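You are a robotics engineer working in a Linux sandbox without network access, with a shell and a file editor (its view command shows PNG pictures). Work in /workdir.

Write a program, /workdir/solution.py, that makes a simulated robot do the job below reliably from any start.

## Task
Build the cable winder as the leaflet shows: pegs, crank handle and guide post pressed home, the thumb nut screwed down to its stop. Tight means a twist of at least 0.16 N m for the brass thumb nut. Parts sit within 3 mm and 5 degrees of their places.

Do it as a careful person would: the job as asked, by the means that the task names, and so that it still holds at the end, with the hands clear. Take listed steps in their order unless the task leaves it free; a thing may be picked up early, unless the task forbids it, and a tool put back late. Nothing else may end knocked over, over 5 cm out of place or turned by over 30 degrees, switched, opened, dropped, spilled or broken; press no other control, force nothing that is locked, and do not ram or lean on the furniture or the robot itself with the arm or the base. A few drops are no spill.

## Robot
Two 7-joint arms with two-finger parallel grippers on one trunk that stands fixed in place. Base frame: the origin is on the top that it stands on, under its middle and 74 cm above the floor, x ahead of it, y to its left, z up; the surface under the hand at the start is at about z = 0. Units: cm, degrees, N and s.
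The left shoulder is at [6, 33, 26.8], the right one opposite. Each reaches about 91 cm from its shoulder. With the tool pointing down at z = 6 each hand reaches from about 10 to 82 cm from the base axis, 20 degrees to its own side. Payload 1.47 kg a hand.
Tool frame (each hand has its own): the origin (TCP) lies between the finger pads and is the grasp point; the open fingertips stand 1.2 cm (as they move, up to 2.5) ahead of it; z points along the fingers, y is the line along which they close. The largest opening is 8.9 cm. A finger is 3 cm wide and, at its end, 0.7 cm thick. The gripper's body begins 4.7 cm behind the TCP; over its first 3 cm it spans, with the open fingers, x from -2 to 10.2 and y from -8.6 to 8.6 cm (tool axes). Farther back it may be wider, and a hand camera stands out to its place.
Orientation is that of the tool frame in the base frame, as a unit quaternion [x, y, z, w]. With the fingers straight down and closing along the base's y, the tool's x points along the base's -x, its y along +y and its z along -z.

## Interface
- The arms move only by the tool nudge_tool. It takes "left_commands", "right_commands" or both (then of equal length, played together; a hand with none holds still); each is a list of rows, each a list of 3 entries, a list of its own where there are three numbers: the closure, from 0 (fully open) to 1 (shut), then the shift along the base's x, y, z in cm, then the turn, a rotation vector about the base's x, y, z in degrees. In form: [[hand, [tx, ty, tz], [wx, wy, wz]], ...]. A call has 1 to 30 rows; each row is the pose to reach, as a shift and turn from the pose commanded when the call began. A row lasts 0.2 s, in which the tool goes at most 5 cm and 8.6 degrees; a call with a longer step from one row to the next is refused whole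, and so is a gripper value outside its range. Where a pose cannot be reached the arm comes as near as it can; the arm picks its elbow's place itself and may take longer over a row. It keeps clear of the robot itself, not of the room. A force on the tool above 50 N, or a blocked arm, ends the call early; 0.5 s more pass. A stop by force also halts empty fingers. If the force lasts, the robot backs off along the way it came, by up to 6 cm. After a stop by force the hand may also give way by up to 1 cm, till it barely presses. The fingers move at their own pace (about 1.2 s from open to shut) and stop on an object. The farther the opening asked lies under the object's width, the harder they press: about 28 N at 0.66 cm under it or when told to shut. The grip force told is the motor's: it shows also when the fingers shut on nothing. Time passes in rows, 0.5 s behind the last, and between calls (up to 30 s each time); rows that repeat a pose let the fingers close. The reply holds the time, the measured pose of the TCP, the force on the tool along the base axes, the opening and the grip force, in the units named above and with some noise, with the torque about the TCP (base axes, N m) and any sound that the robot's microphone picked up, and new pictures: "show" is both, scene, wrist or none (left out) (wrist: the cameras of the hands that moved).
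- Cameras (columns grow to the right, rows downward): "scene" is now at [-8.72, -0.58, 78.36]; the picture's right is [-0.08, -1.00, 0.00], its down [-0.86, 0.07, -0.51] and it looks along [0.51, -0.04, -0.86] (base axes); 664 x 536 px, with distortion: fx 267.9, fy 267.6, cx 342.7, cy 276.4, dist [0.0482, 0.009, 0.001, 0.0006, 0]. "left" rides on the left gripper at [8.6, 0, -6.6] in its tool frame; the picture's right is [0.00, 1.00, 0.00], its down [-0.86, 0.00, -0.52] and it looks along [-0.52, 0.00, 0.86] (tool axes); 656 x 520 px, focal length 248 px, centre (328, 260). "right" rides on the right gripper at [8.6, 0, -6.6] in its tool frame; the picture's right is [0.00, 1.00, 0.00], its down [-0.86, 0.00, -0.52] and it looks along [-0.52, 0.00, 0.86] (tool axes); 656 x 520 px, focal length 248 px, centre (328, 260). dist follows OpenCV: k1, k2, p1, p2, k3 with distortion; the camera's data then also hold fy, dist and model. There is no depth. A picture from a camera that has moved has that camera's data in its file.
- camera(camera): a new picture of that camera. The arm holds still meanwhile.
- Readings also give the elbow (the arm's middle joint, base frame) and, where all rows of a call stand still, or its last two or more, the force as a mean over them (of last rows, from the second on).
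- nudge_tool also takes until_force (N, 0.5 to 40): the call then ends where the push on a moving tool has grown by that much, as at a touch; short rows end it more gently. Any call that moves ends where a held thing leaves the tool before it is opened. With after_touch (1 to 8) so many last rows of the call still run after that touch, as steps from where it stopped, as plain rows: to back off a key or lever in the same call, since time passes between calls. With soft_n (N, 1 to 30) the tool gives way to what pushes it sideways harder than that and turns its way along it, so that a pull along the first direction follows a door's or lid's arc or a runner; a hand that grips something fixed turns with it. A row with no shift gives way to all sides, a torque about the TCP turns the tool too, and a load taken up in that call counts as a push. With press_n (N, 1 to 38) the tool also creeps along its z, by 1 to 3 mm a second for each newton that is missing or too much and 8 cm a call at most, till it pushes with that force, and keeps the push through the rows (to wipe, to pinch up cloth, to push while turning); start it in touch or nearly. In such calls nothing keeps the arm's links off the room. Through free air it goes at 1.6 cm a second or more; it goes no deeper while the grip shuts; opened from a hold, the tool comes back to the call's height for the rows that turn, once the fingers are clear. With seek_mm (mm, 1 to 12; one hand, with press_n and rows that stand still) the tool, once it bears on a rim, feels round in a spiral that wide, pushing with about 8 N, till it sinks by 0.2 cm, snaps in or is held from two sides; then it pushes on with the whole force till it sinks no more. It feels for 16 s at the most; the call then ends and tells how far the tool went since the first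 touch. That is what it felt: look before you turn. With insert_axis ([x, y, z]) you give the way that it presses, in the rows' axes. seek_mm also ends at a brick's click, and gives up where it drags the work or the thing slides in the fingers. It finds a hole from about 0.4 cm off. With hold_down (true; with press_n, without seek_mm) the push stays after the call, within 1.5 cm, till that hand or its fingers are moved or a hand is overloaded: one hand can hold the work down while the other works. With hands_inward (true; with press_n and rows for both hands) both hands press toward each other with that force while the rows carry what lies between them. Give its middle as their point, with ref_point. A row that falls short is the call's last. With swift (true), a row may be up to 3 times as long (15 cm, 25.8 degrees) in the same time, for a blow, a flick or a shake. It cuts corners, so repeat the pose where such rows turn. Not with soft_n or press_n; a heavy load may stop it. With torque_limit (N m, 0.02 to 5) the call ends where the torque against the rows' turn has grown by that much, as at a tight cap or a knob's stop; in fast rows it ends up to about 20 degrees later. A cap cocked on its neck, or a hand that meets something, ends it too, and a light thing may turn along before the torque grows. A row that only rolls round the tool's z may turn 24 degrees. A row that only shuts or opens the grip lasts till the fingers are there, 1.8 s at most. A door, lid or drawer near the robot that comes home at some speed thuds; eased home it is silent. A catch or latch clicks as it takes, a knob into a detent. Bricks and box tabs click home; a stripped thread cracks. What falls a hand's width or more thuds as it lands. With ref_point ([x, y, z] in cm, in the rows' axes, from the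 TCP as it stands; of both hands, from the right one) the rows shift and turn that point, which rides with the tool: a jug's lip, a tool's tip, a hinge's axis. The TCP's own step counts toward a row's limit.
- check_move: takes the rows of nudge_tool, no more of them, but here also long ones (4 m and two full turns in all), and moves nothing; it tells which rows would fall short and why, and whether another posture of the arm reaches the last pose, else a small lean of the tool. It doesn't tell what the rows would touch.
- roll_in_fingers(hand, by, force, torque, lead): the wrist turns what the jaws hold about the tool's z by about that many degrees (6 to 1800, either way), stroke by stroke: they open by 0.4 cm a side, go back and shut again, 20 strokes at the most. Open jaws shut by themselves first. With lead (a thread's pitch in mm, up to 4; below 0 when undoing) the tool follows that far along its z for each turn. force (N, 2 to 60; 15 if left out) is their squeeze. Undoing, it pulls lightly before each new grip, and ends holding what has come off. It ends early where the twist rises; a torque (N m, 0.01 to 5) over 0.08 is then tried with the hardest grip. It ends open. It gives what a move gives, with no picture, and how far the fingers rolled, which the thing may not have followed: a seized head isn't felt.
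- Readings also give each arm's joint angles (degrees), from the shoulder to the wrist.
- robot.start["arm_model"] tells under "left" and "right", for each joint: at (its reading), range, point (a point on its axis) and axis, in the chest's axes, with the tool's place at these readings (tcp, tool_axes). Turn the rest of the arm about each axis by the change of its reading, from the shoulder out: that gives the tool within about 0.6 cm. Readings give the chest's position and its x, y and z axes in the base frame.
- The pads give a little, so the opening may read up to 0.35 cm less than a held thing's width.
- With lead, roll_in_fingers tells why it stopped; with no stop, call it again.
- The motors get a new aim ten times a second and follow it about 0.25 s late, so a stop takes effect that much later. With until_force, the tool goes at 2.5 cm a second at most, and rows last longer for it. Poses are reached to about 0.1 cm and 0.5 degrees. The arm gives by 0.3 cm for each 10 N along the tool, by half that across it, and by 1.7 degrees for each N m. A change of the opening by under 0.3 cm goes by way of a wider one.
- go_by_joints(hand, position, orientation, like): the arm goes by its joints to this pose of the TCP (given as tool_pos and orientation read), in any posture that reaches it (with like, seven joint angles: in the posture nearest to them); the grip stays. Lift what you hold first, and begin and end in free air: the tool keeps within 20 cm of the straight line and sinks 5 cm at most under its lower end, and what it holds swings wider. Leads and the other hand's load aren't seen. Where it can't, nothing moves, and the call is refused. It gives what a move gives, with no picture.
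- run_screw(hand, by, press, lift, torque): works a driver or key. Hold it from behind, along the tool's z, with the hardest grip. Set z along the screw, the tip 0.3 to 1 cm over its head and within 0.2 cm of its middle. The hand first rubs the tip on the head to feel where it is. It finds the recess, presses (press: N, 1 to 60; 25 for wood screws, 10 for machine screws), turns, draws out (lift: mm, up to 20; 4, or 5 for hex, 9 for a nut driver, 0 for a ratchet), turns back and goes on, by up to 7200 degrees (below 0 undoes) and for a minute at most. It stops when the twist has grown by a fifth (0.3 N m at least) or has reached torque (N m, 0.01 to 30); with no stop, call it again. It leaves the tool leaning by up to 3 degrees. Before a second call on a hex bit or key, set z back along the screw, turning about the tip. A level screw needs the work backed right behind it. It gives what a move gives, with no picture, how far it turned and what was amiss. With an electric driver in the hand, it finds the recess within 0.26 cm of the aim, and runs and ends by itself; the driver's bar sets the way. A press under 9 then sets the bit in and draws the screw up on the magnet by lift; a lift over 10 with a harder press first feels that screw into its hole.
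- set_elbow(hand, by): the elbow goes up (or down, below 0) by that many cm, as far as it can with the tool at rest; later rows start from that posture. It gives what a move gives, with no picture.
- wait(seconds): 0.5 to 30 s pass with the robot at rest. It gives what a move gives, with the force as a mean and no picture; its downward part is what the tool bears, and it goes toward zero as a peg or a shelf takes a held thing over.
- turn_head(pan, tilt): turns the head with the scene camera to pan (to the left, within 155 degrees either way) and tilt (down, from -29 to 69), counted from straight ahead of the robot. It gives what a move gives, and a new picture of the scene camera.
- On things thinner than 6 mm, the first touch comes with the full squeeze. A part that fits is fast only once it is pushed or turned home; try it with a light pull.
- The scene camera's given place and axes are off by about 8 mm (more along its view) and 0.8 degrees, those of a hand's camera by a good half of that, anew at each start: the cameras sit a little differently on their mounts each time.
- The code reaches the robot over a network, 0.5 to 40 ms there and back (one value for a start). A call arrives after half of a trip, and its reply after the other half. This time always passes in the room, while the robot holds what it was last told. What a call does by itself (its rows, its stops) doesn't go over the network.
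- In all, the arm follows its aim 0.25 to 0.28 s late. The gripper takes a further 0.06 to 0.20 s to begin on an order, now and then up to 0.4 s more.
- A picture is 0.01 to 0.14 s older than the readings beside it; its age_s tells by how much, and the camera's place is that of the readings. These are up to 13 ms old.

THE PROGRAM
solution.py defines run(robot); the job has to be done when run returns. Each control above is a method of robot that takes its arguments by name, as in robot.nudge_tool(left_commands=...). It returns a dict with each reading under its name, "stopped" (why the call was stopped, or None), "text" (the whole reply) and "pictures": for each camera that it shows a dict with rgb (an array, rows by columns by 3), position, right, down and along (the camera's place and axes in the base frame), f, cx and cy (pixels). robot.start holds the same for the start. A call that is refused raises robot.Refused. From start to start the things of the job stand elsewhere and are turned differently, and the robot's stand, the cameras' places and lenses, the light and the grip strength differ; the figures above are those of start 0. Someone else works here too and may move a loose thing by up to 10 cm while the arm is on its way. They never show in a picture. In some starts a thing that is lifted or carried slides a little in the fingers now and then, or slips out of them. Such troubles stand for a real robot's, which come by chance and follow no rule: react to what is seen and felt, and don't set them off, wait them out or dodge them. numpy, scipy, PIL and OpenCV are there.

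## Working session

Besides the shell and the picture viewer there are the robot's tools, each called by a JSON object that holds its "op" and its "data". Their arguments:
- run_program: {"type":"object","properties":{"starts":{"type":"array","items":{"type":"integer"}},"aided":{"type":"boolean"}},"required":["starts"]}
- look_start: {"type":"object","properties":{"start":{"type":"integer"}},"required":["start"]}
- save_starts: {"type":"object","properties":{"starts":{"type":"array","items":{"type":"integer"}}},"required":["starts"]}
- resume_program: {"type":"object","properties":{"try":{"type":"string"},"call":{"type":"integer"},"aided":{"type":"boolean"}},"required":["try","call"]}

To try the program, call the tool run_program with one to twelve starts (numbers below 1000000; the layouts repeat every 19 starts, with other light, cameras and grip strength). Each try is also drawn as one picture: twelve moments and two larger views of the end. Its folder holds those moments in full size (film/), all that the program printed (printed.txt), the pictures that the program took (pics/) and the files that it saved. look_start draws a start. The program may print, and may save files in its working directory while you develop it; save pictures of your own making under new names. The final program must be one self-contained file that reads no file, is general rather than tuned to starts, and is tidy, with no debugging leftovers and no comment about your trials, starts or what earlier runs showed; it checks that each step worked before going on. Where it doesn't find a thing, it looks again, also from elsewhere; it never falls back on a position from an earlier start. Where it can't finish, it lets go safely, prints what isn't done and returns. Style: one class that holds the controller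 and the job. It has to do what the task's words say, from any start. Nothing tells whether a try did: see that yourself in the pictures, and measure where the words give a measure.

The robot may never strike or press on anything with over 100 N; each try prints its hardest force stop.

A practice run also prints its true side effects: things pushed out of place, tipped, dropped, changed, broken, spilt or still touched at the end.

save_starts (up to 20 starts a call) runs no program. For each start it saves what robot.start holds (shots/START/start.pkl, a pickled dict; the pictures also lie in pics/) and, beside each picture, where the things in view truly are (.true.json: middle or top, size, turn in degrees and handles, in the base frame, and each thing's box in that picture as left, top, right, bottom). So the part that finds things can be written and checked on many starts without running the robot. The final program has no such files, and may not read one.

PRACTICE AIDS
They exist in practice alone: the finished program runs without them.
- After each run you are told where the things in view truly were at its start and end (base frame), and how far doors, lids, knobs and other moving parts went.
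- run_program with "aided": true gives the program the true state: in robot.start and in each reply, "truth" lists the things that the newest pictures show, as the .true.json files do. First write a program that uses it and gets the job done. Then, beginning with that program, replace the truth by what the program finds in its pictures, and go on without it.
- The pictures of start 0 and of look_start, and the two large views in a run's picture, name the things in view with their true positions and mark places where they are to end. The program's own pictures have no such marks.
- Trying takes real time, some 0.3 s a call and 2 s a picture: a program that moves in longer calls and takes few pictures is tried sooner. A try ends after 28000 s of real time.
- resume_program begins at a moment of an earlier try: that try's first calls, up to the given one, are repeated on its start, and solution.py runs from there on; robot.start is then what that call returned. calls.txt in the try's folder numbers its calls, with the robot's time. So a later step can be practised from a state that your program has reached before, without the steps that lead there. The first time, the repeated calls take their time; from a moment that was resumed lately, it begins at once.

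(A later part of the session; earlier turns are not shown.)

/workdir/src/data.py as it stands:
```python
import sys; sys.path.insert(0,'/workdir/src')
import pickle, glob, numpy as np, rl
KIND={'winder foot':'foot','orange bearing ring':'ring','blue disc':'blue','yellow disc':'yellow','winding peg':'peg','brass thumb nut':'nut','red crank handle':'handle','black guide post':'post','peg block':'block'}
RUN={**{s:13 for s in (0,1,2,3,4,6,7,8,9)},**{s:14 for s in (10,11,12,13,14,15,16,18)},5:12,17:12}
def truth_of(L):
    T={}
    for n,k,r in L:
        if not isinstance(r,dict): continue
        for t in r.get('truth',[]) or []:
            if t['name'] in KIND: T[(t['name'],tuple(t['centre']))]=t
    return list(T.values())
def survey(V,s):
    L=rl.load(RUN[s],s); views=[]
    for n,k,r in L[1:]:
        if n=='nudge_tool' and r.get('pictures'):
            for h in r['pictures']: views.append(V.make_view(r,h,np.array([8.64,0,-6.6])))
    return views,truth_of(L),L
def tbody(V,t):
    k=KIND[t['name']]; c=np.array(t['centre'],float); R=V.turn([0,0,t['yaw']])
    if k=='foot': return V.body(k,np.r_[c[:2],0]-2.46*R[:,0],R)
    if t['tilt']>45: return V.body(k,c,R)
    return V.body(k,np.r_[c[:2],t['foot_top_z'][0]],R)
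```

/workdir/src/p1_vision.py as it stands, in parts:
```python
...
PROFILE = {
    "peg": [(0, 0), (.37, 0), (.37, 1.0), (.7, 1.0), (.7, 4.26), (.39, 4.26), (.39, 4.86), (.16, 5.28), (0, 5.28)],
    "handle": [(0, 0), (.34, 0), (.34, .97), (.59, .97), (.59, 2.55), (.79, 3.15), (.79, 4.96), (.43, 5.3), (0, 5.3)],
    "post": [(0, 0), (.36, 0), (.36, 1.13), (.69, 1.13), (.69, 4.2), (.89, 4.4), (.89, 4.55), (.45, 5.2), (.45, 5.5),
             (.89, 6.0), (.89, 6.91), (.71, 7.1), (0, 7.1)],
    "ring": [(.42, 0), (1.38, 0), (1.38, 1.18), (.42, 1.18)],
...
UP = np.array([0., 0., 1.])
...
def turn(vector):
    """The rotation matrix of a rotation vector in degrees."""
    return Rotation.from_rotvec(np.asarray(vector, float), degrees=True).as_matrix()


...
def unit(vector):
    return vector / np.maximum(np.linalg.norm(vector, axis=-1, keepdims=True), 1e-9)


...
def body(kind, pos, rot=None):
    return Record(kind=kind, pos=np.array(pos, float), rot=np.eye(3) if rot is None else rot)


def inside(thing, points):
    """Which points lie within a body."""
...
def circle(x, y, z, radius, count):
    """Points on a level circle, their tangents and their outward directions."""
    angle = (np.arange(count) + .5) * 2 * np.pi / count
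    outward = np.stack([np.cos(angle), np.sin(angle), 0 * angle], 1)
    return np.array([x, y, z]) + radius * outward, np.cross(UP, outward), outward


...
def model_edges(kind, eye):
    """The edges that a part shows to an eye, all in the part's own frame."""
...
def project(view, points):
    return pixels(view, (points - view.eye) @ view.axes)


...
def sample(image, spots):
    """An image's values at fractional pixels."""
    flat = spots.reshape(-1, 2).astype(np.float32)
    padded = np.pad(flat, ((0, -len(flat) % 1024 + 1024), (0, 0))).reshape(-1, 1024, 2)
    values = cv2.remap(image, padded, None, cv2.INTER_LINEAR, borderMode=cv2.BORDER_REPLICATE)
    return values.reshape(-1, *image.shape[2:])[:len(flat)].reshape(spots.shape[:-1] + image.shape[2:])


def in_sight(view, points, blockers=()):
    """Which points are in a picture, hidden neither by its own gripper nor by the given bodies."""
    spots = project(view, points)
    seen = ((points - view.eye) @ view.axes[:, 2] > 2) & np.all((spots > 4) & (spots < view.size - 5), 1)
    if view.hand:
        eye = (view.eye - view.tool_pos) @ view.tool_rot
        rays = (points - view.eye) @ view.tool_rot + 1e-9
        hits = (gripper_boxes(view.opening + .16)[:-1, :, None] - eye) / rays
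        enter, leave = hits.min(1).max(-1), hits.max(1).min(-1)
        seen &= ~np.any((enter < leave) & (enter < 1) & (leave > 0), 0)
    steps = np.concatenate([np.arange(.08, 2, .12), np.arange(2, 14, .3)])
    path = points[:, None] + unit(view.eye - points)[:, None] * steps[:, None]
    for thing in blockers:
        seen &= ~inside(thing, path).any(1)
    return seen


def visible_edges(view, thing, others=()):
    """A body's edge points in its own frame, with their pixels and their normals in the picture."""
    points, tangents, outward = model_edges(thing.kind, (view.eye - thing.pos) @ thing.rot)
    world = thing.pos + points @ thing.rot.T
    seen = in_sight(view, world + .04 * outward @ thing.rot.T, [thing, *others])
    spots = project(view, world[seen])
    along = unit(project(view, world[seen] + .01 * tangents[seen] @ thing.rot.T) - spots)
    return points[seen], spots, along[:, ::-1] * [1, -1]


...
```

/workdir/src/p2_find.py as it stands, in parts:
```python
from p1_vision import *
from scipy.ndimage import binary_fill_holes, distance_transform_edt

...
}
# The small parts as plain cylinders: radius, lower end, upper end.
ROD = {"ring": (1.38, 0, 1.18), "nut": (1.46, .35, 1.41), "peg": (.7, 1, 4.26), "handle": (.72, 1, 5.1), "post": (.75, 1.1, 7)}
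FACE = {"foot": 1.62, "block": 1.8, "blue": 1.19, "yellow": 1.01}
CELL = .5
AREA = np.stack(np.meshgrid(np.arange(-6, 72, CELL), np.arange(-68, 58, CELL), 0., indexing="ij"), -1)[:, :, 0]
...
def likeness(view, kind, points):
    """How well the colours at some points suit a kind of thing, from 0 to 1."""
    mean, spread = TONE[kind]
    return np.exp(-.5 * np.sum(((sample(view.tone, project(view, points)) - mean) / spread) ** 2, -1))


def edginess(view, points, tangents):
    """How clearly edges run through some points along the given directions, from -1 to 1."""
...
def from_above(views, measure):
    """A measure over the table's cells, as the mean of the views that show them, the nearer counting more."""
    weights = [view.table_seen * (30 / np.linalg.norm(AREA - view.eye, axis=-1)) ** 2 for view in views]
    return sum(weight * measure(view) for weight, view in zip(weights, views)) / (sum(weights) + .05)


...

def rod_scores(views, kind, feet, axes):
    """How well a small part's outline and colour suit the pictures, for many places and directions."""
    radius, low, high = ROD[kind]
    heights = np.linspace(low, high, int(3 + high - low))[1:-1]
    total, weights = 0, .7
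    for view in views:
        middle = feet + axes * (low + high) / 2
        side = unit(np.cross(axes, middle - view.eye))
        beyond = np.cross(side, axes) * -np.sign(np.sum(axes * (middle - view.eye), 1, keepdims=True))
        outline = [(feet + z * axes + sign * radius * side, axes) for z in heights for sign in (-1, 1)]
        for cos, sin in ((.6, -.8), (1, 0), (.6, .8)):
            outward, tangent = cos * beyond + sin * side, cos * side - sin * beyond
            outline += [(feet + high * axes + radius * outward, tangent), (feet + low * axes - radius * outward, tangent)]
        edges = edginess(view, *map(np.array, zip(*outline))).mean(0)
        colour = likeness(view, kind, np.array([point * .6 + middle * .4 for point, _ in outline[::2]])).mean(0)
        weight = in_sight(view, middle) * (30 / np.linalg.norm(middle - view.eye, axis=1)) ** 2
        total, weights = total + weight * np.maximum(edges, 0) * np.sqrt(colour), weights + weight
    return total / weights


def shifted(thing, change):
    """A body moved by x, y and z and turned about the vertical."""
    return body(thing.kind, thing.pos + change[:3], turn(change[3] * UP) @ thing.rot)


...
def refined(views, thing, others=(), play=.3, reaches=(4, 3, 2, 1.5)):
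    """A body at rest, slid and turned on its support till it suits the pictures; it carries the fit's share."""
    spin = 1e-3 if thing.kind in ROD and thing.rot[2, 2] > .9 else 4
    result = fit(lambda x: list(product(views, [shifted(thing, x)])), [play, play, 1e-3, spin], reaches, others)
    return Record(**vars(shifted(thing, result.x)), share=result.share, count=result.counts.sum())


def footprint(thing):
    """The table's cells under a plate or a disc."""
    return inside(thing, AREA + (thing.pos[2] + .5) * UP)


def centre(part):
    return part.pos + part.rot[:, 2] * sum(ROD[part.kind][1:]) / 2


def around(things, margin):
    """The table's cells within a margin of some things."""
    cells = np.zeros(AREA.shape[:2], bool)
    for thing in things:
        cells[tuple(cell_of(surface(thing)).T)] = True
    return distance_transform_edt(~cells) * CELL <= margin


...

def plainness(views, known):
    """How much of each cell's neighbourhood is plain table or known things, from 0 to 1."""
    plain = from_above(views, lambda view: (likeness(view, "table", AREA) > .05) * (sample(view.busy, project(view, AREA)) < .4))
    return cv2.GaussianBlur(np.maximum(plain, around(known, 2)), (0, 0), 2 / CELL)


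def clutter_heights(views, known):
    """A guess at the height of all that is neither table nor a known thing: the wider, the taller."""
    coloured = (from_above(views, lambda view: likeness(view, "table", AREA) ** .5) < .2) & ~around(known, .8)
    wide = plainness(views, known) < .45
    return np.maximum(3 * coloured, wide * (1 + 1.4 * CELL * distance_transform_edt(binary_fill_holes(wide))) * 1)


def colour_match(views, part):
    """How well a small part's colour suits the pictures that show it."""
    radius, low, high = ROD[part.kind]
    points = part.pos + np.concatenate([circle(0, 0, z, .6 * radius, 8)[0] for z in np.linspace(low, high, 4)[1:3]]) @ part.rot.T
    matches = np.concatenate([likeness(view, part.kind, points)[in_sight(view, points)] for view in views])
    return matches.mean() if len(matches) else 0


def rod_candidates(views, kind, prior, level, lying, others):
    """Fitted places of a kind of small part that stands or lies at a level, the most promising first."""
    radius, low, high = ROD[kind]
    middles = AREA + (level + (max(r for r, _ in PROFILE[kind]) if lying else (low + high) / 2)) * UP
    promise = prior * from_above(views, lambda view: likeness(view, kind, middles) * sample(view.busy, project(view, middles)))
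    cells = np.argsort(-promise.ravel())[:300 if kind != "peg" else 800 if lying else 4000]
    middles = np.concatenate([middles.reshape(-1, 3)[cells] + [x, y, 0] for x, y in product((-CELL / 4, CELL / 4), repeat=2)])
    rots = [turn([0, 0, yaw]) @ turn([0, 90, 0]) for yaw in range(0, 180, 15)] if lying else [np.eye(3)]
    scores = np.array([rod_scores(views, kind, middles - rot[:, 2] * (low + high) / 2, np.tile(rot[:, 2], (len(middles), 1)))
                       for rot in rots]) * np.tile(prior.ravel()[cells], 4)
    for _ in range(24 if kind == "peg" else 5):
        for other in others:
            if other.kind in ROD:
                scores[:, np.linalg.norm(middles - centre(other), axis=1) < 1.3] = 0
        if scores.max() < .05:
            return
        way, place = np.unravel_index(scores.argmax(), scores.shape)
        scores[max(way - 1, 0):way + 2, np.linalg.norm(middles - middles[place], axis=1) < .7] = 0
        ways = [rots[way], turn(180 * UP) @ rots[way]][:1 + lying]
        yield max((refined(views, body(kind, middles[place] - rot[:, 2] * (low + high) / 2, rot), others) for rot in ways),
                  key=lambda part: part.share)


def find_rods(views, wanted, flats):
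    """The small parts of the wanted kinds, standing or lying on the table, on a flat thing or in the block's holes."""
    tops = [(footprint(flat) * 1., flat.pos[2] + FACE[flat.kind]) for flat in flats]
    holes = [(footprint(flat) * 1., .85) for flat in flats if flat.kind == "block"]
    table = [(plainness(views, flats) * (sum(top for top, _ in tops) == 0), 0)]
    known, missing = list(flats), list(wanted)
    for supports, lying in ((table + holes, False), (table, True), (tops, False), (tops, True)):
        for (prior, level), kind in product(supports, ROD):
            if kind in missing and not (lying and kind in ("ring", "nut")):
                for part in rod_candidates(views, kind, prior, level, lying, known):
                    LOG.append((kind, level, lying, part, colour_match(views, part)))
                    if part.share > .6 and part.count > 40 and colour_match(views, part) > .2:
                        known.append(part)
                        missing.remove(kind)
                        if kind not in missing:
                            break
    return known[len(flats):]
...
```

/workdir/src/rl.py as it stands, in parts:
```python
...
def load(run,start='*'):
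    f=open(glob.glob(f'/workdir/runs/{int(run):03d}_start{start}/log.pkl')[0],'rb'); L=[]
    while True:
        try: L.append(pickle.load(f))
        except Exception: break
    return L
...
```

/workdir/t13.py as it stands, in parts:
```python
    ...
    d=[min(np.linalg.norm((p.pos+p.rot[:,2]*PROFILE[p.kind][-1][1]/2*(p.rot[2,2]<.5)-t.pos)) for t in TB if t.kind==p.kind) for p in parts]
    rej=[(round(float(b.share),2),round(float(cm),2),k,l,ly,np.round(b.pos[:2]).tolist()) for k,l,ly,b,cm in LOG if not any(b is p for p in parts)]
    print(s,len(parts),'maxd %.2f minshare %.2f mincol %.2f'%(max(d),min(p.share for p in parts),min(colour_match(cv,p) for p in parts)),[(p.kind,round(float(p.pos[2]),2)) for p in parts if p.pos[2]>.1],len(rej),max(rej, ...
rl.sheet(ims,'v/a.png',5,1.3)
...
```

```bash
cd /workdir; python3 - <<'EOF'
s=open('src/p2_find.py').read()
a=s.index('def rod_scores'); b=s.index('def shifted')
s=s[:a].rstrip()+'\n\n\n'+s[b:]
s=s.replace('''# The small parts as plain cylinders: radius, lower end, upper end.
ROD = {"ring": (1.38, 0, 1.18), "nut": (1.46, .35, 1.41), "peg": (.7, 1, 4.26), "handle": (.72, 1, 5.1), "post": (.75, 1.1, 7)}
''','''PINS = ("peg", "handle", "post")
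SMALL = ("ring", "nut", "post", "handle", "peg")
LENGTH = {kind: profile[-1][1] for kind, profile in PROFILE.items()}
RADIUS = {kind: max(profile)[0] for kind, profile in PROFILE.items()}
''')
s=s.replace("thing.kind in ROD and","thing.kind in SMALL and")
s=s.replace("part.rot[:, 2] * sum(ROD[part.kind][1:]) / 2","part.rot[:, 2] * LENGTH[part.kind] / 2")
a=s.index('def plainness')
s=s[:a]+'''def clutter_heights(views, known):
    """A guess at the height of all that is neither table nor a known thing: the wider, the taller."""
    coloured = (from_above(views, lambda view: likeness(view, "table", AREA) ** .5) < .2) & ~around(known, .8)
    plain = from_above(views, lambda view: (likeness(view, "table", AREA) > .05) * (sample(view.busy, project(view, AREA)) < .4))
    wide = cv2.GaussianBlur(np.maximum(plain, around(known, 2)), (0, 0), 2 / CELL) < .45
    backdrop = cv2.morphologyEx(np.uint8(wide & (AREA[..., 0] > 40)), cv2.MORPH_OPEN, np.ones((5, 31)))
    wide |= np.maximum.accumulate(backdrop) > 0
    return np.maximum(3 * coloured, wide * (1 + 1.4 * CELL * distance_transform_edt(wide)))


def colour_match(view, kind, middles):
    """How well the colours round some points suit a small part."""
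    reach = .6 * RADIUS[kind] if kind not in PINS else .3
    return likeness(view, kind, middles + circle(0, 0, 0, reach, 4)[0][:, None]).mean(0)


@cache
def outlines(kind):
    """A sample of a small part's edge points and tangents, for each 10 degrees between its axis and the eye."""
    samples = []
    for angle in range(5, 180, 10):
        eye = 30 * turn([0, angle, 0])[:, 2] + UP * LENGTH[kind] / 2
        points, tangents, outward = model_edges(kind, eye)
        seen = np.flatnonzero(~hidden(points + .04 * outward, eye, [body(kind, [0, 0, 0])]))
        chosen = seen[np.linspace(0, len(seen) - 1, 32).astype(int)]
        samples.append((points[chosen] - UP * LENGTH[kind] / 2, tangents[chosen]))
    return np.array(samples)


def outline_scores(views, kind, middles, axis):
    """How well a small part's outline and colour suit the pictures, at many places."""
    total, weights = np.zeros(len(middles)), np.full(len(middles), .7)
    for view in views:
        seen = in_sight(view, middles)
        rays = view.eye - middles[seen]
        side = unit(np.cross(axis, rays))
        frames = np.stack([np.cross(side, axis), side, 0 * side + axis], 1)
        outline = outlines(kind)[(np.degrees(np.arccos(unit(rays) @ axis)) // 10).astype(int)]
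        edges = edginess(view, middles[seen, None] + outline[:, 0] @ frames, outline[:, 1] @ frames).mean(1)
        weight = (30 / np.linalg.norm(rays, axis=1)) ** 2
        total[seen] += weight * np.maximum(edges, 0) * np.sqrt(colour_match(view, kind, middles[seen]))
        weights[seen] += weight
    return total / weights


def candidates(views, kind, cells, level, lying):
    """Likely places of a small part that stands or lies at a level over some cells, the best first."""
    height = level + (RADIUS[kind] if lying else LENGTH[kind] / 2)
    middles = AREA + height * UP
    promise = cells * from_above(views, lambda view: likeness(view, kind, middles) * sample(view.busy, project(view, middles)))
    cells = promise > np.sort(promise, None)[-300 if kind != "peg" else -1500 if lying else -15000]
    cells = cv2.resize(cv2.dilate(np.uint8(cells), None), None, fx=2, fy=2, interpolation=cv2.INTER_NEAREST) > 0
    middles = middles[0, 0] + (np.argwhere(cells) - .5) @ np.eye(2, 3) * CELL / 2
    rots = [turn(yaw * UP) @ turn([0, 90, 0]) for yaw in range(0, 360, 15)] if lying else [np.eye(3)]
    scores = np.array([outline_scores(views, kind, middles, rot[:, 2]) for rot in rots])
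    best = np.zeros(cells.shape)
    best[cells] = scores.max(0)
    peaks = ((best == cv2.dilate(best, np.ones((5, 5)))) * (best - cv2.GaussianBlur(best, (0, 0), 4)))[cells]
    for index in np.argsort(-peaks)[:14 if kind == "peg" else 4]:
        if peaks[index] > .03:
            rot = rots[scores[:, index].argmax()]
            for rot in (rot, turn(180 * UP) @ rot)[:1 + lying]:
                yield body(kind, middles[index] - rot[:, 2] * LENGTH[kind] / 2, rot)


def is_there(views, part):
    """Whether a fitted small part has enough of its edges and the right colour."""
    middle = centre(part)[None]
    colours = [colour_match(view, part.kind, middle)[0] for view in views if in_sight(view, middle)[0]]
    return part.share > .6 and part.count > 40 and max(colours, default=0) > .35


def find_small(views, wanted, flats, others=()):
    """The wanted small parts, standing or lying on the table or on a flat thing, or standing in the block's holes."""
    tops = [(footprint(flat), flat.pos[2] + FACE[flat.kind]) for flat in flats]
    holes = [(footprint(flat), .85) for flat in flats if flat.kind == "block"]
    table = [((clutter_heights(views, flats) < 7) & ~np.any([cells for cells, _ in tops], 0), 0)]
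    found, missing = [], list(wanted)
    for supports, lying in ((table + holes, False), (table, True), (tops, False), (tops, True)):
        for (cells, level), kind in product(supports, PINS if lying else SMALL):
            if kind in missing:
                fitted = [refined(views, guess, [*flats, *others, *found]) for guess in candidates(views, kind, cells, level, lying)]
                for part in sorted(fitted, key=lambda part: -part.share):
                    LOG.append((kind, level, lying, part))
                    apart = all(np.linalg.norm(centre(part) - centre(other)) > 1.3 for other in [*others, *found])
                    if kind in missing and apart and is_there(views, part):
                        found.append(part)
                        missing.remove(kind)
    return found
LOG = []
'''
s=s.replace("from scipy.ndimage import binary_fill_holes, distance_transform_edt","from scipy.ndimage import distance_transform_edt\nfrom functools import cache")
open('src/p2_find.py','w').write(s)
s=open('src/p1_vision.py').read()
old=s[s.index("    steps = np.concatenate([np.arange(.08, 2, .12)"):s.index("def visible_edges")]
s=s.replace(old,"    return seen & ~hidden(points, view.eye, blockers) if blockers else seen\n\n\n")
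s=s.replace('def in_sight(view','''def hidden(points, eye, blockers):
    """Which points some bodies hide from an eye."""
    steps = np.concatenate([np.arange(.08, 2, .12), np.arange(2, 14, .3)])
    path = points[:, None] + unit(eye - points)[:, None] * steps[:, None]
    return np.any([inside(thing, path).any(1) for thing in blockers], 0)


def in_sight(view''')
s=s.replace("[:len(flat)].reshape(spots.shape[:-1] + image.shape[2:])","[:len(flat)].reshape(spots.shape[:-1] + image.shape[2:])")
open('src/p1_vision.py','w').write(s)
s=open('t13.py').read()
s=s.replace("find_rods","find_small").replace("round(float(cm),2),","").replace("for k,l,ly,b,cm in LOG if not any(b is p for p in parts)","for k,l,ly,b in LOG if not any(np.linalg.norm(b.pos-p.pos)<.3 for p in parts)").replace(" mincol %.2f","").replace(",min(colour_match(cv,p) for p in parts)","")
open('t13.py','w').write(s)
EOF
python3 t13.py
```

```text
0 8 maxd 0.08 minshare 0.81 [] 19 (0.56, 'nut', 0, False, [34.0, 13.0]) 5.3s
1 8 maxd 0.11 minshare 0.78 [] 21 (0.5, 'nut', 0, False, [42.0, 18.0]) 5.4s
2 8 maxd 0.08 minshare 0.78 [] 21 (0.78, 'ring', 0, False, [23.0, -26.0]) 5.0s
3 8 maxd 0.10 minshare 0.71 [('post', 0.89)] 30 (0.48, 'post', 0, True, [30.0, -29.0]) 8.1s
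4 8 maxd 0.11 minshare 0.74 [] 18 (0.5, 'nut', 0, False, [44.0, 13.0]) 5.1s
5 8 maxd 0.11 minshare 0.71 [] 20 (0.53, 'nut', 0, False, [33.0, -14.0]) 5.2s
6 8 maxd 0.11 minshare 0.79 [] 19 (0.46, 'nut', 0, False, [42.0, 24.0]) 5.1s
7 8 maxd 0.08 minshare 0.81 [] 19 (0.51, 'nut', 0, False, [35.0, 20.0]) 5.1s
8 8 maxd 0.11 minshare 0.77 [] 19 (0.52, 'nut', 0, False, [35.0, 23.0]) 5.2s
9 8 maxd 0.14 minshare 0.70 [] 20 (0.5, 'ring', 0, False, [35.0, -31.0]) 5.3s
10 8 maxd 0.09 minshare 0.77 [] 21 (0.45, 'nut', 0, False, [30.0, 15.0]) 5.0s
11 8 maxd 0.14 minshare 0.78 [] 20 (0.5, 'ring', 0, False, [31.0, -14.0]) 5.2s
12 8 maxd 0.13 minshare 0.71 [] 18 (0.34, 'peg', 0, False, [10.0, 37.0]) 5.0s
13 8 maxd 0.11 minshare 0.79 [] 20 (0.67, 'ring', 0, False, [23.0, -26.0]) 4.8s
14 8 maxd 0.07 minshare 0.73 [] 19 (0.48, 'nut', 0, False, [45.0, 17.0]) 4.9s
15 8 maxd 0.09 minshare 0.65 [('peg', 0.7)] 61 (0.57, 'peg', 0, True, [28.0, -32.0]) 17.1s
16 8 maxd 0.05 minshare 0.74 [] 21 (0.49, 'nut', 0, False, [70.0, -26.0]) 4.9s
17 8 maxd 0.12 minshare 0.72 [('peg', 0.7)] 59 (0.7, 'peg', 0, True, [33.0, -7.0]) 15.8s
18 8 maxd 0.06 minshare 0.72 [('handle', 0.85)] 20 (0.48, 'nut', 0, False, [38.0, 12.0]) 4.8s
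```

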